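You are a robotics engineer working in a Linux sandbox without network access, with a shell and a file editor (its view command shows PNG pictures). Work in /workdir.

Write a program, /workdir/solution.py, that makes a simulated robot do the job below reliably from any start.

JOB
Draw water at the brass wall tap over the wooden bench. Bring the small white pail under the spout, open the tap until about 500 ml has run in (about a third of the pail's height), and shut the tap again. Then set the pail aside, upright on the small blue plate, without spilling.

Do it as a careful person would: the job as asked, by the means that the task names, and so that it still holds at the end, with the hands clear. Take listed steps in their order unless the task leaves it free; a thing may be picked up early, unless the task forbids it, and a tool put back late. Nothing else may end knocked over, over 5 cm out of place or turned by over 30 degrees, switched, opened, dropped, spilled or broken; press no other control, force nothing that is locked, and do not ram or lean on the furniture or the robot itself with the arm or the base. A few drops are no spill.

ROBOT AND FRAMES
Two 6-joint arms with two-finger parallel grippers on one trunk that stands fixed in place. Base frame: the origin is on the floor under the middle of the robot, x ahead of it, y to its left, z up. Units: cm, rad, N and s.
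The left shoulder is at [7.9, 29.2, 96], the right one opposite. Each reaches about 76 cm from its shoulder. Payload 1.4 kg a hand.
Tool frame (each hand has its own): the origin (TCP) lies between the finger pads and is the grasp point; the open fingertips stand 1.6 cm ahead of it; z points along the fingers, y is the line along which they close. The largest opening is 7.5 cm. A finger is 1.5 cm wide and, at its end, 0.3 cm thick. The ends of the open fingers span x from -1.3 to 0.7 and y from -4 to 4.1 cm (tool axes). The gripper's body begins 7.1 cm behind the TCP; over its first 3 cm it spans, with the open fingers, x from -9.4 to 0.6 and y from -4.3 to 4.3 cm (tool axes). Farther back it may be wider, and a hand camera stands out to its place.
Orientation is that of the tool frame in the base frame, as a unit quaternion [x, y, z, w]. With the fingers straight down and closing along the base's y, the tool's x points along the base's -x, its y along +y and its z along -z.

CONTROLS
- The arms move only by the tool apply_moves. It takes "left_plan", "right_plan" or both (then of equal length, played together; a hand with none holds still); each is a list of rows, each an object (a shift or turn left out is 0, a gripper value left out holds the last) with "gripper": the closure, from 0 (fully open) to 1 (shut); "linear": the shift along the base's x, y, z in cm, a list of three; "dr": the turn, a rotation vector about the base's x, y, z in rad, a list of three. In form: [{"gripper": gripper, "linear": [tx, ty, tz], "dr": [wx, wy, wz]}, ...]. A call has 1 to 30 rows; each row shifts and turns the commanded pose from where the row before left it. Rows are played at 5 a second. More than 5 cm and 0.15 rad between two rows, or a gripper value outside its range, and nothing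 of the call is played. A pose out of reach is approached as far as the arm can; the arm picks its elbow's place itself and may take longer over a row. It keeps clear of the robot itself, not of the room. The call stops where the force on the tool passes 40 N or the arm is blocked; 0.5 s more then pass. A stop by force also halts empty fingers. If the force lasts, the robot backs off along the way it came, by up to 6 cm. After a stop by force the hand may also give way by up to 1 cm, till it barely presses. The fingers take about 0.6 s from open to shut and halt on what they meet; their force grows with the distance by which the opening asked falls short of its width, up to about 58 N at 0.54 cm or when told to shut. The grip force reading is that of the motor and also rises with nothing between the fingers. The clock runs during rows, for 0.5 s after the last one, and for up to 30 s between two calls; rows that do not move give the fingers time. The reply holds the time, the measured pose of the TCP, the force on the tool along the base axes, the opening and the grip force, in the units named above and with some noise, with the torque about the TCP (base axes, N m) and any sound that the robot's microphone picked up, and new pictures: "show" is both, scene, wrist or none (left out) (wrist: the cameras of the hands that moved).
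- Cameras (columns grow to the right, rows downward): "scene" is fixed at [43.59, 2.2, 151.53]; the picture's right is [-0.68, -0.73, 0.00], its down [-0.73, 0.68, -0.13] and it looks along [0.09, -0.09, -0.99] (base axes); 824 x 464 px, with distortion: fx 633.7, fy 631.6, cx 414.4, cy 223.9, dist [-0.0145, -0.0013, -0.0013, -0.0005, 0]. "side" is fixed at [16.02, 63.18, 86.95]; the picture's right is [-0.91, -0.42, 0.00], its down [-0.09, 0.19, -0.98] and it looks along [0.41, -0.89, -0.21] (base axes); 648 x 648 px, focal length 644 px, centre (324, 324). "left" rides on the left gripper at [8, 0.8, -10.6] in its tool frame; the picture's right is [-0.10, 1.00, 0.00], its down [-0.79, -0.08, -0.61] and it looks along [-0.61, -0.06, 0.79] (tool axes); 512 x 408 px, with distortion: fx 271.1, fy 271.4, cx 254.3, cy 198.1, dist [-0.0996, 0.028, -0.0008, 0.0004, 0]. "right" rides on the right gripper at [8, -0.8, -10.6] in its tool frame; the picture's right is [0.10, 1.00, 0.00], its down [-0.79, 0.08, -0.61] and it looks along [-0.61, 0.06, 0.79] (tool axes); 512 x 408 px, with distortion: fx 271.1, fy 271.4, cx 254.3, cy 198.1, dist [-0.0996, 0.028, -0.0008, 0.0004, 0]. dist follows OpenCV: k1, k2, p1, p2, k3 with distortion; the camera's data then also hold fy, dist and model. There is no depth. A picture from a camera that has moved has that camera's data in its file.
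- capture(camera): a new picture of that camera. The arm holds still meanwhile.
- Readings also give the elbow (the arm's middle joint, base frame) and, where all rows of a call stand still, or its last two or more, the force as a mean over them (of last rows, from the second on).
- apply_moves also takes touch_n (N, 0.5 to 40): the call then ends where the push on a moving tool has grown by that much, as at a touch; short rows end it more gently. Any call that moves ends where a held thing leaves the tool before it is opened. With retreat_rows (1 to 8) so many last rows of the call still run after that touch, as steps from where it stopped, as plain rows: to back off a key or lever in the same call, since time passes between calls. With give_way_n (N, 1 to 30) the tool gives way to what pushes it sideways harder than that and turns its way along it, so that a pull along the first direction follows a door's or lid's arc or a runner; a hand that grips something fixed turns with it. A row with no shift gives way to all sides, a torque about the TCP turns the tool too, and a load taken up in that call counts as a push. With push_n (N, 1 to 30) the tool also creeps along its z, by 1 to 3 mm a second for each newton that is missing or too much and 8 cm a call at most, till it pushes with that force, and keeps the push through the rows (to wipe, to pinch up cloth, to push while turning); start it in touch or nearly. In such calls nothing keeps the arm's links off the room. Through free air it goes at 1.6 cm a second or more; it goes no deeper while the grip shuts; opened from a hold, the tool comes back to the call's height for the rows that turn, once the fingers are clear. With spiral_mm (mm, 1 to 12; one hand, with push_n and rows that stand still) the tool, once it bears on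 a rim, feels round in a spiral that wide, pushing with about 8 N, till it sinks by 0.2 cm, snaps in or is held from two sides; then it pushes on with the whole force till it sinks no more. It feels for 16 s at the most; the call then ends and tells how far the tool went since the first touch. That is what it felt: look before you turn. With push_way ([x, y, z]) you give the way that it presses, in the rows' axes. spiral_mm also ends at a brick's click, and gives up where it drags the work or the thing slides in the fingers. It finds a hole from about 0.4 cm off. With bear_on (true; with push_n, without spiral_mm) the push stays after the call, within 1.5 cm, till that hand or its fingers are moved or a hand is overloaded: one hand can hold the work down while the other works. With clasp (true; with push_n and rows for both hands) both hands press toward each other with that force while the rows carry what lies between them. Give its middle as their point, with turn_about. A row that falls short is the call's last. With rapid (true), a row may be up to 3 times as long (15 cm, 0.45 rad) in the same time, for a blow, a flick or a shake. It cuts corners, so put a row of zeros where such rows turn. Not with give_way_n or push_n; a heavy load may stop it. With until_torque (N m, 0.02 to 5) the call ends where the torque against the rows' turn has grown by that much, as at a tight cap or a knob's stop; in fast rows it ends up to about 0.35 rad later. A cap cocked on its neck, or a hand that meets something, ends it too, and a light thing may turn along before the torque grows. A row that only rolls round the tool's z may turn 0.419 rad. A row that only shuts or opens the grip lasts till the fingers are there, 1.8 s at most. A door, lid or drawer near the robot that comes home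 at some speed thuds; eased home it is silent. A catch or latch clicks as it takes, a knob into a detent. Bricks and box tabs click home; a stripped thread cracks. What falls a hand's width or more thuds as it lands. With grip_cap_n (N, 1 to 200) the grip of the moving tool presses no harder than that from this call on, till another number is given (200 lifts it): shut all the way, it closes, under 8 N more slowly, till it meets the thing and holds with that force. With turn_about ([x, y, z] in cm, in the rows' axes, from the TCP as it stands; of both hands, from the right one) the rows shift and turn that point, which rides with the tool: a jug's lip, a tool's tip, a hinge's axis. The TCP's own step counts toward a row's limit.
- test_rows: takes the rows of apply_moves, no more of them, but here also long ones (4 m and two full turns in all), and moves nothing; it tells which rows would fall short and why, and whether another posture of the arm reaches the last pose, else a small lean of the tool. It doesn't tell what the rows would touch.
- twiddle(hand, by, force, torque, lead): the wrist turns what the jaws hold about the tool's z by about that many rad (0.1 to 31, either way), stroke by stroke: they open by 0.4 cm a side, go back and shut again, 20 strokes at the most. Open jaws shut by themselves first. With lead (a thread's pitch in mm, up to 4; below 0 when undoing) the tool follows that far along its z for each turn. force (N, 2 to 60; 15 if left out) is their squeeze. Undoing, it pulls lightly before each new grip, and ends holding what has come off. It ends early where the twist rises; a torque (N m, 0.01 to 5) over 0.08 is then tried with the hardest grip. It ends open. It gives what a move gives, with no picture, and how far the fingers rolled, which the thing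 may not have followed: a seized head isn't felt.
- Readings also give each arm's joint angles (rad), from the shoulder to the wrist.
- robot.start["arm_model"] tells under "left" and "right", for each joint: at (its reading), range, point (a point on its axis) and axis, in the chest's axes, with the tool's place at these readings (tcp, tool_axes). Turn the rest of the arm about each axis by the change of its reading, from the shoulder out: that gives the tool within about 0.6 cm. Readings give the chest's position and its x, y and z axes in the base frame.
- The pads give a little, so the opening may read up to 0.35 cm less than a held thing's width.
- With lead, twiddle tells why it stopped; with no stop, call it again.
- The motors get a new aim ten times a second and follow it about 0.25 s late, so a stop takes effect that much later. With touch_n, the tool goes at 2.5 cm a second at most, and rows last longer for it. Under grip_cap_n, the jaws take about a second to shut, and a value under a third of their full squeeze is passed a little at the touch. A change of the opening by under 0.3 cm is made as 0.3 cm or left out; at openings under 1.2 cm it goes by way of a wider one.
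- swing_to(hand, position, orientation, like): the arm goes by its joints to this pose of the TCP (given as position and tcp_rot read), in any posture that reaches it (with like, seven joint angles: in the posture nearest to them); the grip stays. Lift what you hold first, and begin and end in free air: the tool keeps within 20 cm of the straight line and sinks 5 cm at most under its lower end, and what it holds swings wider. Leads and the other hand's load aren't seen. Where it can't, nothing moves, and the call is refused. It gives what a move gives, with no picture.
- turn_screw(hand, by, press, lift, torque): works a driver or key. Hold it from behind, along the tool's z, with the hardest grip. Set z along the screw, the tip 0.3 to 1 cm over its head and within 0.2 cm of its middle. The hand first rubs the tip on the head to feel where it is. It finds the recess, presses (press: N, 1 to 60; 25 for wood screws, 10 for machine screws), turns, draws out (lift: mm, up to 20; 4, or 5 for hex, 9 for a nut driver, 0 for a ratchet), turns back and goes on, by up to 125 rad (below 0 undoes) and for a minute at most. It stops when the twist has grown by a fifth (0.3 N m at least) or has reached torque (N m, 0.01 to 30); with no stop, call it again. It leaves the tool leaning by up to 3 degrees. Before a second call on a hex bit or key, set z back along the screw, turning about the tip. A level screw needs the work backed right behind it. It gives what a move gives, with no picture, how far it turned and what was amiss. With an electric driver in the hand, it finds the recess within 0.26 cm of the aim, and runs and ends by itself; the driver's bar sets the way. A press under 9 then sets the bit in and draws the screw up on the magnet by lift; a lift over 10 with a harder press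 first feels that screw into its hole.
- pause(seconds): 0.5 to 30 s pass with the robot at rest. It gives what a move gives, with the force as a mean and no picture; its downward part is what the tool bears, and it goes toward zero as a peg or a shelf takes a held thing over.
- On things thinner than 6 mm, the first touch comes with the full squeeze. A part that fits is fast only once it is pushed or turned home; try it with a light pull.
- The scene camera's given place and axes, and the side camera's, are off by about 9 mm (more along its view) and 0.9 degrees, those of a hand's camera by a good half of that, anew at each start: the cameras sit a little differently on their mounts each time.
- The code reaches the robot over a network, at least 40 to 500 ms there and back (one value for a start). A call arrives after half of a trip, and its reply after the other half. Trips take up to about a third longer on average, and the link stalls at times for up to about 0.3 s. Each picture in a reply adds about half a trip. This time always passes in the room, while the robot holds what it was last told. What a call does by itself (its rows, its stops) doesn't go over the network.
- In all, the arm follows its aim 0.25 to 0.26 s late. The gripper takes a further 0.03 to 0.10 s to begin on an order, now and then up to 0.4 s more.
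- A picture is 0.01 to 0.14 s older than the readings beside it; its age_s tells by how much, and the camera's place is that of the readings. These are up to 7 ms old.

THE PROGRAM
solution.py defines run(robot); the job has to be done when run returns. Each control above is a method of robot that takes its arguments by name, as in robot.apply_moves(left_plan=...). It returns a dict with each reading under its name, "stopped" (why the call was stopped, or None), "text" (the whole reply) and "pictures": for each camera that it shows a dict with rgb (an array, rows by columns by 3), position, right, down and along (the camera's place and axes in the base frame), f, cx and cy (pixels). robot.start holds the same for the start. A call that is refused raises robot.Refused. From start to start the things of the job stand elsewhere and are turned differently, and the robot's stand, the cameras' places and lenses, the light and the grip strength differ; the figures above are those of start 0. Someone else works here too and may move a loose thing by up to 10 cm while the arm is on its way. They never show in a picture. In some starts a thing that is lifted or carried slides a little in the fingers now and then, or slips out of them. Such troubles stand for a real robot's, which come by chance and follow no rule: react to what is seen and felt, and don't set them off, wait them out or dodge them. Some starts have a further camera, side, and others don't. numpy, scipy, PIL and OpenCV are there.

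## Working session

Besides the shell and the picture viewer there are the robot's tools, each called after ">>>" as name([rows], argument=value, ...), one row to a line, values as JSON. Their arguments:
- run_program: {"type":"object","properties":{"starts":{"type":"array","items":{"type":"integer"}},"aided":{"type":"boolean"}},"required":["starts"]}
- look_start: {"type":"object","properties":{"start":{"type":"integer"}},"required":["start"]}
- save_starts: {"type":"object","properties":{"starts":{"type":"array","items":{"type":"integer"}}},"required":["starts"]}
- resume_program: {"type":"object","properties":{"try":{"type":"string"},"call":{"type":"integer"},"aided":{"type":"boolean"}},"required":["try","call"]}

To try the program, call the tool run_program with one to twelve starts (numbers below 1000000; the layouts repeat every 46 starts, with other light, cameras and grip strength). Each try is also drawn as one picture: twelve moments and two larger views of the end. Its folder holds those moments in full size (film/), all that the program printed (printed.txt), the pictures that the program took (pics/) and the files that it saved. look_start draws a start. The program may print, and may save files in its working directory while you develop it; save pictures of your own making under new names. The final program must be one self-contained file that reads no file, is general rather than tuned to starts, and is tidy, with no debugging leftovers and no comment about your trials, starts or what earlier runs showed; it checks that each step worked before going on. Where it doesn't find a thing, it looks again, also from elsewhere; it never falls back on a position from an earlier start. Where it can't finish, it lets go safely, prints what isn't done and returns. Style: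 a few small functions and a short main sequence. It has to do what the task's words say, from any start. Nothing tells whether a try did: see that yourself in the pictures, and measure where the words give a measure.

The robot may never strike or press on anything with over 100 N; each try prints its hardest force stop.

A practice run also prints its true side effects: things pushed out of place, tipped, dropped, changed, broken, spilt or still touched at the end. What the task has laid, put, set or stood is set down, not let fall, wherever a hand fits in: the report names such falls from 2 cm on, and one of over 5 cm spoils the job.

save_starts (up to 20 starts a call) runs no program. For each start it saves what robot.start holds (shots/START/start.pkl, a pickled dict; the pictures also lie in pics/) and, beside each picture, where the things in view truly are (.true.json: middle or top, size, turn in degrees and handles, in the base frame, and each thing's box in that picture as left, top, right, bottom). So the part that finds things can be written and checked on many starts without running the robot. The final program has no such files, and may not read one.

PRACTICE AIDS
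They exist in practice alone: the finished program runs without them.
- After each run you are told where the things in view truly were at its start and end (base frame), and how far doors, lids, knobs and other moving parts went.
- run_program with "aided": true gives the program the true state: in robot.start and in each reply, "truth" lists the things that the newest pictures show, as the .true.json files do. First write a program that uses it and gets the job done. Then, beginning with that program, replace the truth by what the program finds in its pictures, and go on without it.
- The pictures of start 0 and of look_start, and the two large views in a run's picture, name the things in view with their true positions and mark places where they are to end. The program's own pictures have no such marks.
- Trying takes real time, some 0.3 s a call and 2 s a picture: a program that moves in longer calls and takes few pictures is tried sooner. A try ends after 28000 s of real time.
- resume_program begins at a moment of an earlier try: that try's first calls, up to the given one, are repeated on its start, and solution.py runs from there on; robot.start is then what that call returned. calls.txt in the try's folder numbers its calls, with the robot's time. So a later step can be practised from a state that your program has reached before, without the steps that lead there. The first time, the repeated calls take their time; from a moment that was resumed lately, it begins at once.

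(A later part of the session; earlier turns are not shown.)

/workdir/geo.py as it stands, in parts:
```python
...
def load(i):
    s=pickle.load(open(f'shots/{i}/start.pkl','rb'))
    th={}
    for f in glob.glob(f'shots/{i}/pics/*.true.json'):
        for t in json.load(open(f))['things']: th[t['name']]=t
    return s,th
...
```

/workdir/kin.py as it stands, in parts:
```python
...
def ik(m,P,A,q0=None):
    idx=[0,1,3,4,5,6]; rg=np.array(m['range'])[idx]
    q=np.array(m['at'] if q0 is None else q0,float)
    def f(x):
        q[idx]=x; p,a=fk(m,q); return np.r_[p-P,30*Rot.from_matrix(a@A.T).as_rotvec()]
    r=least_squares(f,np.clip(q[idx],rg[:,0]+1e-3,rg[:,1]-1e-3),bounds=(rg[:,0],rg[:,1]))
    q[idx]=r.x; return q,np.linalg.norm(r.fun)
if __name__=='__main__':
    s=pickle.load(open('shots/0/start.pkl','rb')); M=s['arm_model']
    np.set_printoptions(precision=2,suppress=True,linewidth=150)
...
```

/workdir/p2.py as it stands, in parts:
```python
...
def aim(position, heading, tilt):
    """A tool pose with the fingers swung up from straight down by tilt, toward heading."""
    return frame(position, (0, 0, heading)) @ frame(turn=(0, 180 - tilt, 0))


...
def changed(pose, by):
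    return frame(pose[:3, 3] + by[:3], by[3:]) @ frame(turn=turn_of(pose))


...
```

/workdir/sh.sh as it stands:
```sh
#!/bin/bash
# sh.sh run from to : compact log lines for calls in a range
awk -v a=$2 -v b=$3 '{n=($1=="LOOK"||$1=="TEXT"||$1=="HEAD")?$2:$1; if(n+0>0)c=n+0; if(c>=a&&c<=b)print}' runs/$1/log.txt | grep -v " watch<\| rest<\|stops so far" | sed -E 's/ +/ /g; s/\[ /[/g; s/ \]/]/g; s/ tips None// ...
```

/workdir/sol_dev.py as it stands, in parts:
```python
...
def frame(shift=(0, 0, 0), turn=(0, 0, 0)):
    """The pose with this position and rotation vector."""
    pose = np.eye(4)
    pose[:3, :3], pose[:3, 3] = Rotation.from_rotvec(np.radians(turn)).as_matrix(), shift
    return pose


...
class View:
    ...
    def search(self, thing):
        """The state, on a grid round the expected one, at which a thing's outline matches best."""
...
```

```bash
cd /workdir && cat kin.py | head -40; cat > lagq.py <<'EOF'
import re,sys,pickle,numpy as np,kin
from sol_dev import *
np.set_printoptions(precision=3,suppress=True,linewidth=200)
st=pickle.load(open('shots/0/start.pkl','rb')); M=st['arm_model']['left']
def q_of(T):
    q,e=kin.ik(M,T[:3,3],T[:3,:3],[0.5,1.6,0,1.2,-0.6,1.57,0.1]); return np.array(q)
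def case(name,pos,h,t,lag):
    T=aim(pos,h,t)@frame(turn=(0,0,0)); C=changed(T,np.array(lag,float))
    print(name,'%.1f %.1f'%(norm(lag[:3]),norm(lag[3:])),q_of(T),q_of(C)-q_of(T))
case('5/111 ok ',(60.1,6.8,58.4),-23,68,[3.7,-1.9,6.9,-5.9,-9.7,-0.2])
case('5/112 ok ',(60.7,6.7,59.0),-23,69,[3.9,-2.2,7.6,-6.5,-10.5,-0.4])
case('5/113 BLK',(60.7,6.7,59.0),-23,69,[4.13,-2.48,8.33,-7.1,-11.3,-0.4])
case('35/1 ok  ',(61,6.4,59.66),-23,69.8,[3.82,-2.2,7.67,-6.7,-10.6,-0.4])
case('35/2 BLK ',(61,6.4,59.66),-23,69.8,[4.05,-2.48,8.4,-7.3,-11.4,-0.4])
case('3/136 ok ',(64,7.4,58.2),-16,52,[4.7,-2.5,7.4,-6.1,-10.1,0])
case('3/137 BLK',(64,7.4,58.2),-16,52,[4.98,-2.61,7.95,-6.4,-10.5,-0.1])
case('4/142 ok ',(63,9,59.9),-7,44,[4.5,-2.5,6.8,-6.1,-9.2,0.3])
EOF
cat p1.py p2.py > sol_dev.py; python lagq.py
for r in runs/032_*; do python - $r <<'EOF'
import re,sys,numpy as np
best=[]
for l in open(sys.argv[1]+'/log.txt'):
    m=re.search(r'^\s*(\d+) l .* lag \[(.*)\]',l)
    if m:
        v=np.array(m[2].split(),float); best.append((round(np.linalg.norm(v[:3]),1),round(np.linalg.norm(v[3:]),1),int(m[1])))
print(sys.argv[1],[tuple(map(float,b)) for b in sorted(best)[-4:]])
EOF
done
```

```text
import numpy as np,pickle
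from scipy.spatial.transform import Rotation as Rot
from scipy.optimize import least_squares
def fk(m,q,full=False):
    R=np.eye(3);t=np.zeros(3);pts=[]
    for a,p,q0,qi in zip(m['axis'],m['point'],m['at'],q):
        a=np.array(a);p=np.array(p); pts.append(R@p+t+[0,0,96])
        Rj=Rot.from_rotvec(a*(qi-q0)).as_matrix()
        t=R@(p-Rj@p)+t; R=R@Rj
    P=R@np.array(m['tcp'])+t+[0,0,96]; A=R@np.array(m['tool_axes']).T
    return (P,A,pts) if full else (P,A)
def tool(heading,tilt,roll=0):
    base=np.diag([-1.,1,-1])
    return (Rot.from_euler('z',heading,degrees=True)*Rot.from_euler('y',-tilt,degrees=True)).as_matrix()@base@Rot.from_euler('z',roll,degrees=True).as_matrix()
def ik(m,P,A,q0=None):
    idx=[0,1,3,4,5,6]; rg=np.array(m['range'])[idx]
    q=np.array(m['at'] if q0 is None else q0,float)
    def f(x):
        q[idx]=x; p,a=fk(m,q); return np.r_[p-P,30*Rot.from_matrix(a@A.T).as_rotvec()]
    r=least_squares(f,np.clip(q[idx],rg[:,0]+1e-3,rg[:,1]-1e-3),bounds=(rg[:,0],rg[:,1]))
    q[idx]=r.x; return q,np.linalg.norm(r.fun)
if __name__=='__main__':
    s=pickle.load(open('shots/0/start.pkl','rb')); M=s['arm_model']
    np.set_printoptions(precision=2,suppress=True,linewidth=150)
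    m=M['right']
    for e in (0.035,0.2,0.4,0.6,0.8,1.0):
        q=np.array(m['at']);q[3]=e; P,A,pts=fk(m,q,True); print(e,np.linalg.norm(pts[4]-pts[1]))
    for side in('right','left'):
      for T in [(69.1,5),(69.1,0),(64.1,5),(64.1,-5),(59.1,5),(59.1,-5)]:
        for tilt in (45,60,70,80,90):
            o=f'{side} {T} tilt {tilt}: '
            for h in ((0,15,30,45,60) if side=='right' else (-45,-30,-15,0,15,30)):
                P=np.array([T[0]-3*np.cos(np.radians(h)),T[1]-3*np.sin(np.radians(h)),74.4])
                q,e=ik(M[side],P,tool(h,tilt)); o+=f' h{h}: {"%.2f"%q[3] if e<0.05 else "X%.1f"%e}'
            print(o)
5/111 ok  8.1 11.4 [ 0.406  1.621  0.     1.359 -1.025  1.575  0.002] [-0.    -0.064  0.    -0.023 -0.11  -0.011  0.025]
5/112 ok  8.8 12.4 [ 0.403  1.618  0.     1.347 -1.027  1.572  0.001] [ 0.002 -0.067  0.    -0.031 -0.115 -0.013  0.03 ]
5/113 BLK 9.6 13.4 [ 0.403  1.618  0.     1.347 -1.027  1.572  0.001] [ 0.005 -0.076  0.    -0.031 -0.123 -0.011  0.034]
35/1 ok   8.8 12.5 [ 0.406  1.607  0.     1.348 -1.032  1.576  0.002] [ 0.003 -0.066  0.    -0.033 -0.118 -0.013  0.032]
35/2 BLK  9.6 13.5 [ 0.406  1.607  0.     1.348 -1.032  1.576  0.002] [ 0.005 -0.074  0.    -0.034 -0.126 -0.01   0.036]
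3/136 ok  9.1 11.8 [ 0.39   1.631  0.     0.971 -0.365  1.658  0.068] [ 0.002 -0.065  0.    -0.047 -0.089 -0.015  0.028]
3/137 BLK 9.7 12.3 [ 0.39   1.631  0.     0.971 -0.365  1.658  0.068] [ 0.001 -0.071  0.    -0.052 -0.087 -0.018  0.028]
4/142 ok  8.5 11.0 [ 0.389  1.544  0.     0.974 -0.126  1.755  0.194] [ 0.002 -0.072  0.    -0.036 -0.075 -0.019  0.033]
runs/032_start0 [(9.0, 12.0, 127.0), (9.1, 11.0, 132.0), (9.2, 11.6, 131.0), (9.2, 12.2, 124.0)]
runs/032_start10 []
runs/032_start14 [(0.9, 1.4, 54.0), (0.9, 1.4, 88.0), (1.0, 1.4, 71.0), (1.3, 1.6, 55.0)]
runs/032_start18 [(4.5, 6.4, 71.0), (4.6, 6.2, 52.0), (6.6, 10.0, 72.0), (6.7, 9.6, 53.0)]
runs/032_start24 []
runs/032_start29 [(6.6, 9.2, 142.0), (6.8, 9.7, 139.0), (6.9, 9.2, 143.0), (7.0, 10.0, 140.0)]
runs/032_start3 [(8.5, 11.4, 135.0), (8.5, 11.5, 241.0), (9.1, 11.8, 136.0), (9.1, 12.1, 232.0)]
runs/032_start31 [(3.4, 4.8, 94.0), (3.6, 4.4, 34.0), (3.9, 5.7, 54.0), (5.2, 7.4, 35.0)]
runs/032_start36 [(7.2, 9.7, 162.0), (7.2, 9.9, 159.0), (7.2, 10.0, 160.0), (7.3, 9.8, 161.0)]
runs/032_start4 [(7.7, 9.4, 145.0), (8.0, 10.0, 141.0), (8.1, 10.2, 144.0), (8.5, 11.0, 142.0)]
runs/032_start41 [(0.2, 0.3, 66.0), (0.2, 0.5, 17.0), (0.2, 0.7, 1.0), (0.2, 0.7, 4.0)]
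runs/032_start5 [(7.6, 10.7, 163.0), (8.1, 11.4, 111.0), (8.1, 11.4, 164.0), (8.8, 12.4, 112.0)]
```

```bash
cd /workdir && cat > solution.py <<'EOF'
import numpy as np
from scipy.spatial.transform import Rotation as R
np.set_printoptions(precision=2, suppress=True)
def run(robot):
    r = robot.start
    p0 = np.array(r['left_position']); cmd = p0 + [3.9, -2.2, 7.6]
    def go(n, k):
        nonlocal cmd
        row = np.array([0.23, -0.28, 0.73, -0.6, -0.8, 0]) * k / n
        r = robot.apply_moves(left_plan=[{"linear": list(row[:3]), "dr": list(np.radians(row[3:]))}] * n)
        cmd = cmd + row[:3] * n; p = np.array(r['left_position'])
        print(n, k, 't', r['clock'], 'moved', p - p0, 'lag', cmd - p, '%.1f' % np.linalg.norm(cmd - p), r['left_ft_force'], r['left_joint angles'][1:5], (r['stopped'] or '')[:20])
        if r['stopped']: cmd = p
        return r['stopped']
    for n, k in ((1, 3.5), (4, -7), (3, 7), (4, -7), (6, 7), (4, -7), (12, 7), (4, -7), (30, 7)):
        if go(n, k): break
EOF
```

```text
(no output)
```

>>> resume_program(try="runs/032_start5", call=112, aided=true)

```text
start 5: the program ran to its end; ended at 206 s after 9 calls; force stops 0; side effects: small berry pail is still touched; picture: runs/036_start5/film.png
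truly, at the start (base frame, cm): small berry pail middle [39.8, -26.3, 52.0], turned -58.0 degrees; side plate middle [54.9, 3.2, 46.2], turned 131.0 degrees; shower flow control middle [63.9, -22.5, 104.0], turned to 0.0 degrees (shut 0.0, open 90.0); tap head middle [64.1, 0.0, 73.5], turned to 0.0 degrees (shut 0.0, open 85.0)
truly, at the end (base frame, cm): small berry pail middle [57.3, 2.0, 53.8], turned -11.0 degrees; side plate middle [54.9, 3.2, 46.4], turned 131.0 degrees; tap head middle [64.1, 0.0, 73.5], turned to -0.0 degrees (shut 0.0, open 85.0); dining bench middle [49.0, -7.9, 22.5], turned -90.0 degrees; shower flow control middle [63.9, -22.5, 104.0], turned to 0.0 degrees (shut 0.0, open 90.0)
truly, parts that move: shower flow control turns from 0 (shut) to 90 (open) degrees: 0 at the start, 0 to 0 on the way, 0 at the end; tap head turns from 0 (shut) to 85 (open) degrees: 0 at the start, 0 to 0 on the way, -0 at the end
1 3.5 t 186.9 moved [ 1.19 -0.88  2.41] lag [ 3.52 -2.3   7.74] 8.8 [-0.1, 0.2, -10.2] [1.585, 0.0, 1.347, -1.049] 
4 -7 t 188.3 moved [ 0.17  0.55 -0.27] lag [ 2.93 -1.77  5.31] 6.3 [-2.8, 0.9, -1.2] [1.618, 0.0, 1.34, -1.007] 
3 7 t 189.5 moved [ 0.86 -0.82  2.04] lag [ 3.85 -2.36  8.11] 9.3 [0.6, -0.3, -12.7] [1.592, 0.0, 1.354, -1.061] 
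4 -7 t 190.9 moved [ 0.03  0.33 -0.24] lag [ 3.07 -1.55  5.28] 6.3 [-5.8, 2.1, 2.5] [1.616, 0.0, 1.344, -1.007] 
6 7 t 192.7 moved [ 1.09 -0.9   2.13] lag [ 3.62 -2.28  8.02] 9.1 [4.1, -1.7, -13.2] [1.592, 0.0, 1.342, -1.047] 
4 -7 t 194.1 moved [ 0.16  0.71 -0.18] lag [ 2.94 -1.93  5.22] 6.3 [-6.4, 2.4, 1.6] [1.618, 0.0, 1.346, -1.018] 
12 7 t 197.1 moved [ 1.02 -0.92  2.12] lag [ 3.69 -2.26  8.03] 9.1 [1.7, 0.3, -8.1] [1.59, 0.0, 1.346, -1.045] 
4 -7 t 198.5 moved [ 0.17  0.59 -0.29] lag [ 2.93 -1.81  5.33] 6.3 [-3.9, 0.7, -0.6] [1.623, 0.0, 1.339, -1.016] 
30 7 t 205.6 moved [-0.49  0.05 -0.7 ] lag [ 5.2  -3.23 10.85] 12.5 [0.1, -0.3, -1.9] [1.606, 0.0, 1.347, -0.958] stopped in row 30 (l
```

```bash
cd /workdir && ./sh.sh 032_start3 170 200 200 | grep -v "^LOOK"; echo; ./sh.sh 032_start18 50 54 200 | grep -v "^LOOK"; for r in runs/032_*; do echo $r $(awk '/ w [0-9.]+ el/ {for(i=1;i<=NF;i++) if($i=="w") w=$(i+1); if (w<1.6 && ($2!=s || (w-p)^2>0.0035) && $4 !~ /work_tap/) {printf "%s%s:%s ", $1,$2,w; p=w; s=$2}}' $r/log.txt); done
```

```text
 170 l t361.0 take<fetch to [58.77 9.73 62.65] err [-0.14 -0.06 0.03] [-0.4 0.5 -0.] F [-3.4, 2.1, 2.7] w 6.01 el 0.981 ht -15/28 lag [-1. 0.8 -1.9 2.5 2.7 -0.5]
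 pail [62.6 3.43 51.95] lean 1.1 true [62.2, 2.9, 52.0] 0
 172 l t367.2 take<fetch to [64.98 8.38 55.69] err [0.51 -0.26 0.35] [-0.5 -0.6 0.2] F [-10.2, 5.1, 9.0] w 6.01 el 0.827 ht -8/58 lag [-1.5 1. -2.1 2.7 3.3 0.4]
 173 l grip 0 -> 1.06 55.8
 174 l t370.2 take<fetch to [65.46 7.97 57.16] err [-0.32 0.3 -0.92] [0.6 0. -0.1] F [11.4, -4.7, -9.2] w 0.92 el 0.871 ht -7/58 lag [0.3 -0.3 0.9 -0.6 -0. 0.1]
 175 l t371.7 take<fetch to [65.46 7.97 57.16] err [-0.65 0.44 -0.98] [0.9 0.9 0.2] F [5.4, -3.0, -6.2] w 0.91 el 0.887 ht -7/57 lag [1. -0.7 1.9 -1.5 -1. -0.1]
 176 l t373.3 take<fetch to [65.46 7.97 57.16] err [-0.79 0.38 -1.07] [1.2 1.6 0.] F [-1.4, -0.2, -1.9] w 0.91 el 0.888 ht -7/56 lag [1.8 -1.1 3. -2.8 -2.5 -0.1]
 177 l t375.2 take<fetch to [65.51 7.99 56.13] err [-0.28 0.24 -0.08] [1.2 1.7 -0.4] F [-8.8, 2.8, 10.5] w 0.91 el 0.834 ht -7/57 lag [0.3 -0.2 0.1 -1.2 -1.7 0.4]
 178 l t376.7 hold<carry<serve to [64.8 8.52 56.72] err [0.08 -0.06 -0.43] [-0.3 -1.6 0.2] F [7.0, -3.0, -3.9] w 0.91 el 0.923 ht -7/59 lag [0.2 -0.2 0.5 -1. -0. 0.1]
 179 l t378.2 hold<carry<serve to [64.37 8.81 57.39] err [-0.73 0.42 -1.27] [0.9 0.9 0.6] F [5.4, -1.5, -5.1] w 0.91 el 1.025 ht -7/57 lag [0.9 -0.6 1.8 -1.9 -1. -0.4]
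 180 l t379.9 hold<carry<serve to [64.37 8.81 57.39] err [-0.94 0.53 -1.27] [1. 2.1 0.1] F [4.2, -2.3, -7.9] w 0.91 el 1.033 ht -8/56 lag [1.9 -1.1 3.1 -2.9 -3.1 -0.5]
 181 l t381.7 hold<carry<serve to [64.37 8.81 57.39] err [-0.93 0.45 -1.25] [1. 2.1 0.1] F [1.1, 0.5, -5.5] w 0.91 el 1.031 ht -8/56 lag [2.8 -1.6 4.3 -3.9 -5.2 -0.5]
 182 l t383.7 hold<carry<serve to [65.08 8.28 56.8] err [-0.66 0.64 -0.73] [1.9 2.2 -0.1] F [-7.4, 4.2, 9.3] w 0.91 el 0.944 ht -7/57 lag [0.7 -0.6 0.7 -1.9 -2.2 0.1]
 head 0.0 (true -0.0) pail [63.1 3.52 52.25] lean 3.4 true [62.7, 3.3, 52.2] 2
 185 l t390.7 hold<carry<serve to [63.64 9.19 56.5] err [0.27 -0.06 -0.3] [-1.4 -1.7 0.4] F [8.1, -2.5, -7.4] w 0.9 el 1.007 ht -7/57 lag [0.4 -0.6 1. -0.5 -0.3 -0.2]
 186 l t392.2 hold<carry<serve to [63.64 9.19 56.5] err [-0.26 0.05 -0.4] [-0. 0.1 0.3] F [6.4, -2.8, -5.6] w 0.9 el 1.021 ht -6/55 lag [0.6 -0.6 1.4 -0.5 -0.4 -0.5]
 187 l t393.7 hold<carry<serve to [62.86 9.46 56.91] err [-0.44 0.2 -0.69] [-0. 0.7 0.1] F [6.1, -2.1, -7.5] w 0.9 el 1.091 ht -6/54 lag [1.1 -0.8 2.1 -0.5 -1.1 -0.6]
 188 l t395.2 hold<carry<serve to [62.86 9.46 56.91] err [-0.47 0.21 -0.64] [0.2 0.8 0.1] F [3.2, -2.3, -7.1] w 0.9 el 1.093 ht -6/53 lag [1.6 -1. 2.8 -0.7 -1.9 -0.7]
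 189 l t396.9 hold<carry<serve to [62.86 9.46 56.91] err [-0.51 0.2 -0.55] [0.6 1.3 0.1] F [1.6, -0.4, -6.3] w 0.9 el 1.091 ht -5/53 lag [2.1 -1.2 3.3 -1.3 -3.2 -0.8]
 head 0.0 (true -0.0) pail [61. 4.65 51.95] lean 0.5 true [60.4, 4.2, 52.2] 2
 191 l t400.5 hold<carry<serve to [61.93 9.93 57.97] err [-0.28 -0.1 -0.25] [0.1 1.3 -0.9] F [2.0, -2.4, -5.4] w 0.57 el 1.138 ht -5/49 lag [2.3 -1.1 3.6 -1.5 -4.5 0.1]
 192 l t402.2 hold<carry<serve to [61.54 10.18 59.58] err [-0.5 -0.17 -0.72] [-0.6 0.7 0.3] F [0.0, 0.4, -6.3] w 0.34 el 1.176 ht -3/47 lag [2.8 -0.9 4.3 -0.9 -5.1 -0.4]
 193 l t403.7 hold<carry<serve to [61.54 10.18 59.58] err [-0.33 0.17 -0.36] [0.8 1. -0.6] F [5.0, -2.8, -9.5] w 0.34 el 1.178 ht -3/47 lag [3.2 -1.1 4.6 -1.7 -6.1 0.2]
 head 0.0 (true -0.0) pail [60.48 5.37 52.32] lean 5.9 true [59.7, 5.0, 52.7] 7
 195 l t407.3 hold<carry<serve to [61.07 10.5 60.3] err [0.44 -0.14 0.77] [0.1 -0.9 -0.4] F [-1.6, 0.2, -3.1] w 0.27 el 1.159 ht -2/44 lag [2.7 -1. 3.9 -1.8 -5.1 0.6]
 196 l t408.8 hold<carry<serve to [61.07 10.5 60.3] err [0.37 -0.17 0.76] [-0.2 -0.7 -0.] F [-4.4, 1.5, -1.3] w 0.27 el 1.155 ht -2/44 lag [2.4 -0.8 3.1 -1.5 -4.5 0.7]
 197 l t410.3 hold<carry<serve to [61.07 10.5 60.3] err [0.36 -0.14 0.74] [-0.2 -0.7 0.1] F [-3.7, 0.9, -0.6] w 0.27 el 1.157 ht -2/44 lag [2. -0.7 2.4 -1.3 -3.8 0.6]
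 198 l t412.0 hold<carry<serve to [60.94 10.65 61.4] err [0.37 -0.1 -0.23] [-0.4 -1.7 0.7] F [-1.6, 0.2, -3.8] w 0.27 el 1.117 ht -1/42 lag [1.6 -0.6 2.6 -0.8 -2.1 -0.]
 199 l t413.5 hold<carry<serve to [60.94 10.65 61.4] err [0.22 0.03 -0.16] [-0.3 -0.8 0.5] F [2.0, -2.0, -6.6] w 0.27 el 1.114 ht -1/41 lag [1.4 -0.6 2.8 -0.5 -1.3 -0.5]
 head 0.0 (true -0.0) pail [60.02 5.87 52.4] lean 8.3 true [59.2, 5.4, 53.0] 11

 pail [44.77 -10.2 51.18] lean 2.3 true [43.4, -9.5, 52.0] 0
 51 l t104.0 take<fetch to [48.18 -6.86 55.08] err [1.08 -1.12 1.47] [-2. -1.7 0.] F [-4.4, 2.5, 8.5] w 5.94 el 1.361 ht -38/63 lag [-1.1 1.1 -2. 2.2 1.7 0.3]
 52 l t105.2 take<fetch to [48.18 -6.86 55.08] err [1.04 -1.12 1.51] [-2.4 -2.4 0.2] F [0.4, -0.9, 4.8] w 5.94 el 1.365 ht -38/64 lag [-2.1 2.2 -3.5 4.6 4.1 0.1]
 53 l t106.4 take<fetch to [48.18 -6.86 55.08] err [0.9 -0.94 1.43] [-2.5 -2.4 0.2] F [0.9, -0.8, 7.3] w 5.94 el 1.375 ht -38/64 lag [-3. 3.2 -5. 7.1 6.4 -0.1]
 54 l grip 0 -> 3.43 53.6
TROUBLE 108.0 the fingers missed the pail's rim
runs/032_start0 26r:1.09 46l:1.05
runs/032_start10
runs/032_start14 12r:0.95
runs/032_start18 15r:0.95
runs/032_start24
runs/032_start29 14r:1.01 17r:0.67 54l:0.98 67l:0.76
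runs/032_start3 12r:0.78 14r:0.29 46l:0.9 49l:0.55 68l:0.43 174l:0.92 191l:0.57 192l:0.34 195l:0.27 202l:0.62 203l:0.0 223l:0.98
runs/032_start31 12r:1.04
runs/032_start36 16r:1.15 29r:1.08 36r:1.01 52l:0.91 70l:0.84 193l:0.7
runs/032_start4 16r:0.96 24r:0.88 41l:0.96 42l:0.64 44l:0.56
runs/032_start41
runs/032_start5 12r:1.04 35l:0.9 111l:0.96 150l:1.13
```

```bash
cd /workdir && cat > slide.py <<'EOF'
import re,sys,pickle,numpy as np
from sol_dev import *
np.set_printoptions(precision=1,suppress=True,linewidth=200)
for run_ in sys.argv[1:]:
    LOG=pickle.load(open(f'runs/{run_}/log.pkl','rb')); last={}
    for l in open(f'runs/{run_}/log.txt'):
        m=re.search(r'^\s*(\d+) l t.* to \[(.*?)\] err \[(.*?)\].* w ([\d.]+) el.* ht (-?\d+)/(\d+)',l)
        if m: last[int(m[1])]=(np.array(m[2].split(),float)+np.array(m[3].split(),float),float(m[4]),int(m[5]),int(m[6]),l)
    print(run_); out=[]
    for e in LOG:
        ks=[k for k in last if k<e['n']]
        if not ks or e['side']!='right' or 'hold' not in e['who']: continue
        p,w,h,t,l=last[max(ks)]
        s=e['post'][2]; P=frame(s[:3],s[3:]); T=inv(P)@aim(p,h,t)
        tr=e['truth'].get('small berry pail')
        if not tr: continue
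        d=np.array(tr['centre'])-(P[:3,3]-7*P[:3,2]); 
        out.append('%d w%.2f z%.1f t%.0f'%(e['n'],w,T[2,3]-d[2],np.degrees(np.arccos(-T[2,2]))))
    pin=[ '%d: z%.1f t%d'%(k,v[0][2]-59,v[3]) for k,v in last.items() if 'take' in v[4] and v[3]>45 and v[1]>5]
    print('  pinch',pin); print('  ',' | '.join(out))
EOF
python slide.py 032_start0 032_start5 032_start3 032_start4 032_start29 032_start36
```

```text
032_start0
  pinch ['44: z-3.6 t55']
   58 w1.05 z-3.6 t53 | 61 w1.05 z-3.4 t53 | 64 w1.05 z-3.5 t52 | 66 w1.05 z-3.5 t53 | 68 w1.05 z-3.5 t53 | 71 w1.05 z-3.5 t53 | 74 w1.05 z-3.5 t53 | 100 w1.09 z-3.3 t53 | 126 w1.09 z-3.3 t53 | 128 w1.09 z-3.2 t52 | 133 w1.09 z-3.3 t52 | 137 w1.09 z-3.3 t52 | 141 w1.05 z-3.2 t52
032_start5
  pinch ['33: z-2.3 t60', '131: z-0.7 t69', '148: z-2.0 t59']
   48 w0.90 z-2.6 t57 | 50 w0.90 z-2.7 t56 | 52 w0.90 z-2.6 t55 | 56 w0.90 z-2.6 t57 | 59 w0.90 z-2.7 t58 | 61 w0.90 z-2.5 t57 | 64 w0.90 z-2.5 t58 | 90 w0.93 z-2.2 t56 | 158 w1.13 z-2.5 t58 | 162 w1.13 z-2.4 t58 | 165 w1.13 z-2.4 t58 | 171 w1.10 z-2.4 t59
032_start3
  pinch ['44: z-3.6 t56', '155: z-3.4 t58', '172: z-3.0 t58', '221: z-3.1 t59']
   59 w0.55 z-2.2 t48 | 64 w0.53 z-2.6 t47 | 67 w0.53 z-2.5 t47 | 69 w0.43 z-2.3 t43 | 72 w0.43 z-2.5 t43 | 74 w0.43 z-2.4 t44 | 77 w0.43 z-2.2 t44 | 80 w0.43 z-1.5 t43 | 106 w0.46 z-1.9 t42 | 110 w0.46 z-1.6 t43 | 134 w0.48 z-1.5 t42 | 184 w0.91 z-2.8 t54 | 190 w0.90 z-2.8 t53 | 194 w0.34 z-1.3 t46 | 200 w0.27 z0.4 t47 | 235 w0.97 z-3.0 t57 | 243 w0.97 z-2.8 t57 | 261 w0.97 z-2.9 t58
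032_start4
  pinch ['39: z-4.6 t51']
   57 w0.56 z-2.2 t46 | 63 w0.56 z-1.9 t45 | 67 w0.56 z-1.9 t45 | 70 w0.56 z-1.9 t45 | 72 w0.56 z-1.9 t45 | 74 w0.56 z-1.8 t45 | 76 w0.56 z-1.9 t45 | 78 w0.56 z-2.1 t46 | 84 w0.56 z-2.3 t46 | 110 w0.60 z-1.9 t45 | 134 w0.60 z-1.9 t46 | 140 w0.60 z-1.8 t45 | 143 w0.60 z-1.7 t45 | 146 w0.60 z-1.6 t46 | 149 w0.60 z-1.7 t45 | 152 w0.60 z-1.7 t45 | 156 w0.60 z-1.7 t45 | 169 w0.60 z-1.9 t46
032_start29
  pinch ['52: z-3.4 t56']
   66 w0.95 z-3.7 t52 | 68 w0.76 z-3.6 t49 | 70 w0.76 z-3.7 t48 | 73 w0.76 z-3.8 t48 | 77 w0.76 z-3.7 t47 | 81 w0.76 z-3.6 t47 | 84 w0.76 z-3.5 t48 | 87 w0.76 z-2.8 t47 | 112 w0.81 z-3.4 t48 | 115 w0.81 z-3.0 t48 | 137 w0.81 z-2.9 t47 | 144 w0.81 z-3.4 t47 | 149 w0.81 z-3.5 t47 | 154 w0.81 z-3.6 t48 | 157 w0.81 z-3.7 t48 | 160 w0.81 z-3.6 t49 | 164 w0.81 z-3.4 t48 | 169 w0.81 z-3.3 t48
032_start36
  pinch ['50: z-3.4 t55']
   64 w0.91 z-3.8 t54 | 66 w0.91 z-3.7 t53 | 68 w0.86 z-4.1 t51 | 72 w0.84 z-4.2 t48 | 76 w0.84 z-4.0 t52 | 80 w0.84 z-3.8 t50 | 84 w0.84 z-3.9 t48 | 87 w0.84 z-3.3 t50 | 89 w0.84 z-3.2 t50 | 114 w0.89 z-3.3 t49 | 138 w0.89 z-3.3 t50 | 158 w0.89 z-3.2 t50 | 163 w0.89 z-3.6 t49 | 167 w0.89 z-3.8 t51 | 170 w0.89 z-3.8 t51 | 175 w0.84 z-4.0 t48 | 178 w0.84 z-4.2 t47 | 181 w0.79 z-4.2 t45 | 185 w0.79 z-4.0 t46 | 188 w0.79 z-4.1 t45 | 192 w0.79 z-3.8 t44
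```

```bash
cd /workdir && for r in 0 3 4 5 29 36; do echo $r $(grep " l t" runs/032_start$r/log.txt | sed -E 's/^ *([0-9]+) .* el ([0-9.]+) .*/\2@\1/' | sort -n | head -4 | tr '\n' ' ') R: $(grep " r t" runs/032_start$r/log.txt | sed -E 's/^ *([0-9]+) .* el ([0-9.]+) .*/\2@\1/' | sort -n | head -2| tr '\n' ' '); done; grep -n "TEXT" runs/032_start36/log.txt | cut -c1-250; ./sh.sh 032_start36 66 90 190 | grep -v ^LOOK
```

```text
0 0.949@142 0.958@123 0.96@143 0.962@124 R: 1.086@113 1.093@87
3 0.827@172 0.834@177 0.848@140 0.85@139 R: 0.826@32 0.833@31
4 0.881@145 0.93@144 0.972@142 0.979@141 R: 0.84@164 0.866@97
5 1.276@148 1.276@153 1.297@173 1.302@172 R: 1.386@77 1.403@103
29 1.412@148 1.421@150 1.442@151 1.443@152 R: 1.44@40 1.443@39
36 1.374@177 1.395@179 1.396@176 1.421@193 R: 1.517@38 1.52@37
233:    TEXT 193 stopped in row 8 (left hand): the force on the tool passed its limit at 40 N (the readings are from after the stop); the commanded pose is now the measured one ['stopped in row 8 (left hand): the force on the tool passed its limit at
 head 0.0 (true 0.0) plate [47.55 -3.34] true [47.3, -3.5, 46.2] pail [45.79 7.29 56.78] lean 13.2 true [45.0, 6.4, 57.4] 14
 67 l t117.6 hold<carry<fill to [50.96 9.45 60.97] err [-0.23 0.16 0.2] [0.4 0.1 0.1] F [-5.3, 3.3, 2.3] w 0.86 el 1.637 ht -24/34 lag [1.1 -0.4 1.1 -0.5 -1.4 0.6]
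 head 0.0 (true 0.0) plate [47.45 -3.37] true [47.3, -3.5, 46.2] pail [46.84 6.22 57.2] lean 17.4 true [46.0, 5.4, 57.9] 19
 69 l t120.5 hold<carry<fill to [51.91 8.7 60.85] err [-0.79 0.49 -0.15] [1.2 1.5 -0.4] F [-5.3, 3.6, 0.5] w 0.86 el 1.506 ht -19/29 lag [1.9 -0.9 1.2 -1.5 -3. 0.9]
 70 l t121.7 hold<carry<fill to [51.91 8.7 60.85] err [-0.45 0.29 -0.3] [1. 1.1 0.1] F [-5.2, 2.6, 2.2] w 0.84 el 1.485 ht -19/30 lag [2.3 -1.2 1.5 -2.5 -4.2 0.8]
 71 l t123.0 hold<carry<fill to [51.91 8.7 60.85] err [-0.28 0.19 -0.33] [0.8 0.7 0.2] F [1.8, 0.5, -3.5] w 0.84 el 1.484 ht -19/30 lag [2.6 -1.4 1.9 -3.3 -4.9 0.7]
 head 0.0 (true 0.0) plate [47.43 -3.37] true [47.3, -3.5, 46.2] pail [47.88 5.52 56.82] lean 20.0 true [46.8, 4.8, 57.1] 23
 73 l t126.3 hold<carry<fill to [52.93 7.85 59.4] err [1.91 -1.19 1.59] [-2.3 -4.3 0.6] F [-2.8, 0.2, 0.9] w 0.84 el 1.452 ht -23/40 lag [0.7 -0.2 0.3 -1. -0.7 0.3]
 74 l t127.9 hold<carry<fill to [52.93 7.85 59.4] err [0.73 -0.48 0.5] [-1.2 -1.4 0.2] F [-1.8, -0.6, 1.1] w 0.84 el 1.457 ht -24/37 lag [-0.1 0.2 -0.2 0.2 0.7 0.2]
 75 l t129.1 hold<carry<fill to [52.93 7.85 59.4] err [0.01 -0.08 0.] [-0.2 0.2 0.1] F [-0.6, 0.2, 0.7] w 0.84 el 1.461 ht -24/35 lag [-0.1 0.3 -0.2 0.5 0.5 0.1]
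 head 0.0 (true 0.0) pail [48.93 3.67 55.81] lean 16.7 true [48.4, 2.9, 56.3] 17
 77 l t131.8 hold<carry<fill to [53.32 8.11 59.8] err [-0.76 0.35 -0.85] [0.4 1.8 -0.2] F [-0.9, -0.6, -1.1] w 0.84 el 1.517 ht -22/36 lag [0.7 -0. 0.7 0.1 -1.3 0.3]
 78 l t133.0 hold<carry<fill to [53.32 8.11 59.8] err [-0.4 0.29 -0.66] [0.6 0.6 0.1] F [-0.1, 1.3, -0.8] w 0.84 el 1.515 ht -21/37 lag [1.1 -0.3 1.3 -0.6 -2. 0.3]
 79 l t134.2 hold<carry<fill to [53.32 8.11 59.8] err [-0.07 0.2 -0.23] [0.2 -0. 0.1] F [0.5, -0.1, -3.9] w 0.84 el 1.52 ht -21/38 lag [1.2 -0.5 1.6 -0.8 -1.9 0.2]
 head 0.0 (true 0.0) plate [47.42 -3.37] true [47.3, -3.5, 46.2] pail [49.49 3.96 55.8] lean 12.6 true [48.9, 3.5, 56.1] 14
 81 l t137.4 hold<carry<fill to [53.88 7.69 59.15] err [1. -0.37 1.58] [-0.3 -1.6 -0.1] F [-1.7, 0.2, 2.9] w 0.84 el 1.56 ht -23/46 lag [0.2 -0.1 -0. -0.5 -0.3 0.3]
 82 l t138.8 hold<carry<fill to [53.88 7.69 59.15] err [-0.12 0.01 -0.05] [-0.1 -0.1 0.1] F [-1.6, 0.8, 2.3] w 0.84 el 1.566 ht -23/44 lag [0.3 -0.1 0. -0.4 -0.2 0.3]
 83 l t140.6 hold<carry<fill to [54.55 7.12 58.76] err [-0.11 0.01 -0.21] [0.3 0.7 -0.2] F [0.1, -1.0, 3.3] w 0.84 el 1.569 ht -24/49 lag [0.4 -0.1 0.2 -0.7 -0.8 0.5]
 head 0.0 (true 0.0) plate [47.39 -3.37] true [47.3, -3.5, 46.2] pail [51.61 2.1 55.44] lean 1.5 true [50.7, 1.7, 55.3] 2
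 85 l t143.8 hold<fill to [55.35 6.62 59.02] err [-0.03 -0.06 -0.1] [-0.1 0.5 0.4] F [-2.2, -0.2, 2.0] w 0.84 el 1.574 ht -29/55 lag [0.4 -0. 0.3 -0.7 -1.1 0.]
 86 l t145.8 hold<fill to [56.24 6.09 59.59] err [-0.19 0.03 -0.29] [0. 0.3 0.1] F [-2.2, 1.0, 3.2] w 0.84 el 1.564 ht -34/62 lag [0.6 -0. 0.6 -0.8 -1.4 -0.1]
 head 0.0 (true 0.0) plate [47.38 -3.35] true [47.3, -3.5, 46.2] pail [52.37 0.56 56.82] lean 12.8 true [52.1, 0.7, 56.3] 11
 88 l t148.6 hold<fill to [56.59 6.49 59.8] err [0.01 -0.1 -0.06] [-0.5 0.3 -0.8] F [-2.1, -0.5, 3.0] w 0.84 el 1.564 ht -34/64 lag [0.6 0.1 0.7 -0.4 -1.7 0.5]
 head 0.0 (true 0.0) plate [47.41 -3.34] true [47.3, -3.5, 46.2] pail [52.96 0.81 57.23] lean 14.0 true [52.8, 1.0, 56.5] 12
LEVEL 0.0 s, timed 0, gauge 0 (0.034)
 90 r grip 4.5 -> 4.51 0.1
```

```bash
cd /workdir && ./sh.sh 032_start36 171 200 190 | grep -v ^LOOK; python plan.py 36 | tail -12; python rv.py 2>&1 | tail -3; sed -n 1,30p rv.py
```

```text
 171 l t280.1 hold<carry<serve to [51.96 6.25 59.51] err [0.47 -0.16 0.57] [0.1 -0.8 0.1] F [1.4, -0.7, -7.3] w 0.84 el 1.428 ht -33/34 lag [2.5 -2.1 3.3 -4.8 -3.8 0.2]
 172 l t281.3 hold<carry<serve to [51.96 6.25 59.51] err [0.25 -0.11 0.46] [0. -0.1 0.2] F [-1.0, 0.4, -4.8] w 0.84 el 1.429 ht -33/33 lag [2.2 -2. 2.8 -4.8 -3.7 0.]
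 173 l t282.7 hold<carry<serve to [51.35 5.6 59.09] err [0.66 -0.19 0.82] [-0.1 -1.3 0.8] F [2.1, -0.4, -4.5] w 0.84 el 1.443 ht -36/35 lag [1.6 -1.8 2. -4.7 -2.3 -0.6]
 174 l t283.9 hold<carry<serve to [51.35 5.6 59.09] err [0.45 -0.02 0.27] [-0.3 -1.1 0.6] F [-0.9, 0.4, -2.2] w 0.84 el 1.442 ht -37/35 lag [1.1 -1.8 1.8 -4.5 -1.2 -1.1]
 head 0.0 (true 0.0) pail [47.52 1.08 57.03] lean 14.1 true [47.4, 0.6, 57.0] 15
 176 l t286.6 hold<carry<serve to [51.2 5.87 58.77] err [-0.61 0.1 -0.32] [-0.5 1. -0.4] F [-1.9, 0.9, -3.6] w 0.84 el 1.396 ht -41/30 lag [1.7 -1.8 2.1 -4.1 -2.1 -0.4]
 177 l t287.8 hold<carry<serve to [51.2 5.87 58.77] err [-0.29 -0.09 -0.22] [-0.2 0.7 -0.6] F [-4.1, 2.5, -2.4] w 0.84 el 1.374 ht -40/30 lag [2. -1.7 2.3 -3.9 -2.7 0.1]
 head 0.0 (true 0.0) pail [46.46 1.61 56.26] lean 17.9 true [46.2, 1.0, 56.4] 19
 179 l t290.6 hold<carry<serve to [50.8 4.98 58.28] err [0.39 0.17 0.23] [0.7 -0.1 0.2] F [1.1, 0.0, -5.0] w 0.82 el 1.395 ht -40/33 lag [1.6 -1.9 2.1 -4.6 -2.6 -0.2]
 180 l t292.0 hold<carry<serve to [50.7 4.18 58.01] err [-0.2 0.18 -0.29] [0.8 0.4 0.2] F [2.0, 0.0, -3.2] w 0.79 el 1.431 ht -41/35 lag [1.8 -2.1 2.3 -5.4 -3. -0.3]
 head 0.0 (true 0.0) pail [46.34 -0.01 55.54] lean 13.2 true [46.1, -0.6, 55.7] 14
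 182 l t294.7 hold<carry<serve to [50.59 3.45 57.55] err [-0.08 -0.04 -0.08] [-0.4 0.4 -0.2] F [2.6, 0.4, -5.9] w 0.79 el 1.449 ht -41/38 lag [1.9 -2. 2.4 -4.9 -3.2 -0.3]
 183 l t296.1 hold<carry<serve to [50.64 2.54 57.38] err [-0.28 -0.11 -0.24] [-0.2 0.7 -0.5] F [0.6, 0.5, -3.3] w 0.79 el 1.459 ht -41/40 lag [2.2 -1.9 2.7 -4.7 -3.9 0.]
 head 0.0 (true 0.0) pail [46.14 -1.98 54.83] lean 9.3 true [45.9, -2.5, 54.9] 9
 186 l t300.0 hold<carry<serve to [50.65 1.66 57.12] err [-0.13 0.1 -0.18] [0.1 0.5 -0.3] F [-0.5, 0.7, -3.6] w 0.79 el 1.466 ht -38/42 lag [2.3 -2. 2.8 -4.8 -4.4 0.1]
 187 l t301.4 hold<carry<serve to [50.94 0.89 57.12] err [-0.24 0.16 -0.32] [0.2 0.8 -0.5] F [1.8, -0.1, -3.9] w 0.79 el 1.468 ht -35/44 lag [2.5 -2.2 3.2 -5. -5.2 0.2]
 head 0.0 (true 0.0) plate [47.08 -3.51] true [47.3, -3.5, 46.2] pail [46.55 -3.45 54.13] lean 2.5 true [46.5, -3.8, 54.1] 3
 head -0.0 (true 0.0) plate [47.03 -3.52] true [47.3, -3.5, 46.2] pail [46.29 -3.74 54.44] lean 3.3 true [46.5, -3.8, 54.0] 3
 191 l t307.6 hold<serve to [51.33 1.15 56.72] err [-0.36 0.08 -0.23] [0.3 0.9 -0.2] F [-2.9, 1.6, -1.2] w 0.79 el 1.461 ht -32/44 lag [2.9 -2.2 3.4 -5.2 -6. -0.1]
 head -0.0 (true 0.0) plate [46.93 -3.55] true [47.3, -3.5, 46.2] pail [46.55 -3.65 53.95] lean 0.8 true [47.0, -3.5, 53.4] 1
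 TEXT 193 stopped in row 8 (left hand): the force on the tool passed its limit at 40 N (the readings are from after the stop); the commanded pose is now the measured one ['stopped in row 8 (
 193 l t311.1 set_down<serve to [51.33 1.32 53.93] err [0.03 0.03 1.67] [-1. 0.1 0.] F [3.3, -2.7, -3.0] w 0.7 el 1.421 ht -32/45 lag [0. 0. 0. 0. 0. -0.]
 194 l t312.1 let_go<set_down<serve to [51.36 1.35 55.6] err [-0.03 -0.01 0.02] [0.1 0.1 0.1] F [1.6, -0.1, 0.5] w 0.7 el 1.422 ht -32/45 lag [0. 0. -0. -0.1 -0.1 -0.1]
 195 l grip 4 -> 4.01 0.1
 196 l t315.9 let_go<set_down<serve to [47.84 3.64 63.88] err [-0.46 0.07 -0.71] [0.5 0.5 -0.5] F [2.1, -1.3, -3.8] w 4.01 el 1.859 ht -33/44 lag [0.4 -0.1 0.7 -0.5 -0.5 0.3]
 197 l grip 7.5 -> 7.49 0.0
 head -0.0 (true 0.0) plate [47.07 -3.57] true [47.3, -3.5, 46.2] pail [47.55 -3.47 52.85] lean 0.9 true [47.5, -3.7, 52.7] 0
LEVEL 21.9 s, timed 512, gauge 501 (0.115)
LEVEL off 0.5 lean 0.9
Done: about 501 ml drawn, the tap shut, the pail on the plate.
   d7.7 [48.4  5.  63.4] el 1.54 clr 5.9
   d5.9 [49.7  3.8 63.4] el 1.46 clr 4.5
   d4.6 [50.7  3.  62.8] el 1.47 clr 4.3
   d3.5 [51.5  2.3 62.3] el 1.55 clr 5.0
   d3.2 [51.8  2.1 63.8] el 1.55 clr 4.3
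   d3.5 [51.5  2.3 62.3] el 1.55 clr 5.0
   d4.0 [50.7  2.  62.4] el 1.53 clr 4.3
   d4.6 [49.9  1.4 62.8] el 1.45 clr 3.6
   d5.2 [49.   0.6 62.9] el 1.43 clr 3.1
   d5.9 [48.3 -0.5 62.7] el 1.46 clr 2.3
   d6.8 [47.7 -1.8 62. ] el 1.51 clr 1.5
   d7.7 [47.3 -3.5 61.2] el 1.51 clr 1.3
    for l in looks(sys.argv[1]):
                   ~~~~~~~~^^^
IndexError: list index out of range
"""python3 rv.py run [call numbers]: redo the vision of a run's looks and draw it"""
import sys,glob,pickle,time,importlib; from vt import *
def looks(run):
    L=pickle.load(open(glob.glob(f'runs/{run}*/log.pkl')[0],'rb')); d=glob.glob(f'runs/{run}*')[0]
    fs=sorted(f for f in glob.glob(d+'/pics/*.png') if not f.split('/')[-1].startswith('000'))
    for l in L:
        l['file']=fs[l['k']-1]; yield l
def redo(l):
    p=pic(l['file']); C=l['read']@l['fix']@frame(-l.get('tips',np.zeros(3)))@inv(l['read'])@cam(p); v=View(p,C)
    th=things((0,0),(0,0),(0,0,0))
    for t,(s,d) in zip(th,l['things']): t.state,t.doubt=s.copy(),d.copy()
    v.seen=recognise(v,[t for t in th if t.name in l.get('names',[t.name])],[1.]*3+[l.get('sway',2.5)]*3); v.things=th
    return p,v
if __name__=='__main__':
    ims=[]
    for l in looks(sys.argv[1]):
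        if len(sys.argv)>2 and str(l['n']) not in sys.argv[2:]: continue
        p,v=redo(l); im=drawn(p,v,v.seen); print(l['n'],l['file'],l['who'],{k:float(x) for k,x in v.shares.items()})
        cv2.putText(im,f"{l['n']} {l['who'][:20]} "+' '.join('%.2f'%x for x in v.shares.values()),(3,400),0,.45,(0,255,0),1); ims.append(im)
    mont(ims,'v/a.png',3 if len(ims)<=12 else 4,512 if len(ims)<=12 else 400)
```

```bash
cd /workdir && cat > tr.py <<'EOF'
import sys,pickle,numpy as np
for r in sys.argv[1:]:
    try: LOG=pickle.load(open(f'{r}/log.pkl','rb'))
    except Exception: continue
    o=[];last={}
    for e in LOG:
        for n in ('side plate','small berry pail'):
            t=e['truth'].get(n)
            if not t or (n!='side plate' and e['n']>12 and 'take' not in e['who'] and 'survey' not in e['who']): continue
            c=np.array(t['centre'][:2])
            if n not in last or np.linalg.norm(c-last[n])>(0.9 if n=='side plate' else 2):
                o.append('%s%d%s(%.1f,%.1f)'%('PLATE ' if n=='side plate' else '',e['n'],e['who'][:2],*c)); last[n]=c
    print(r[5:],' '.join(o))
EOF
python tr.py runs/032_*; python - <<'EOF'
import pickle,collections
L=pickle.load(open('/workdir/L.pkl','rb'))
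d=collections.defaultdict(list)
for n,pail,plate,tap in L: d[tuple(map(float,tap))].append(n)
for k in sorted(d): print(k,d[k])
EOF
```

```text
032_start0 PLATE 3su(60.9,3.4) 3su(51.9,-19.0) 9ta(45.9,-15.3) 41ta(46.6,-6.8)
032_start14 PLATE 3su(50.0,8.4) 3su(44.6,-20.7) 30ta(43.9,-9.4) 77su(42.7,-7.5)
032_start18 PLATE 3su(52.7,7.0) 3su(45.8,-17.2) 9ta(41.2,-23.1) 31ta(43.3,-9.7) 63su(38.9,-5.7) 82su(34.2,-2.2)
032_start29 PLATE 3su(46.5,-1.8) 3su(37.9,-26.2) 9ta(47.3,-23.7) 49ta(38.6,17.2)
032_start3 PLATE 3su(44.1,4.1) 3su(44.9,-15.1) 41ta(48.6,22.3) 148su(62.0,2.9) PLATE 212su(42.8,4.4) 212su(58.4,6.7) PLATE 235ho(41.5,4.4) PLATE 243ho(40.1,4.3)
032_start31 PLATE 3su(51.7,12.3) 3su(53.9,-11.4) 30ta(44.8,-5.9) 45su(41.8,-3.3) 64su(39.0,-1.6)
032_start36 PLATE 3su(47.3,-3.5) 3su(34.9,-33.6) 47ta(37.0,10.7)
032_start4 PLATE 3su(58.5,7.9) 3su(58.1,-20.8) 9ta(53.4,-24.1) 36ta(47.0,-5.6) PLATE 57ho(62.4,14.9)
032_start41 PLATE 3su(53.7,9.9) 3su(54.5,-32.8) 52su(52.5,-33.5)
032_start5 PLATE 3su(54.9,3.2) 3su(39.8,-26.3) 30ta(40.5,-11.0) 124su(57.2,2.1) PLATE 141su(55.6,1.6)
(59.1, -5.0) [2, 30]
(59.1, 0.0) [1, 20, 29, 32, 36, 38, 45]
(59.1, 5.0) [7, 17]
(64.1, -5.0) [26, 33, 34, 37]
(64.1, 0.0) [5, 10, 11, 23, 24, 27, 28, 35, 39, 43]
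(64.1, 5.0) [6, 8, 9, 12, 14, 18, 31, 42]
(69.1, 0.0) [0, 3, 4, 19, 21, 41]
(69.1, 5.0) [16, 44]
```

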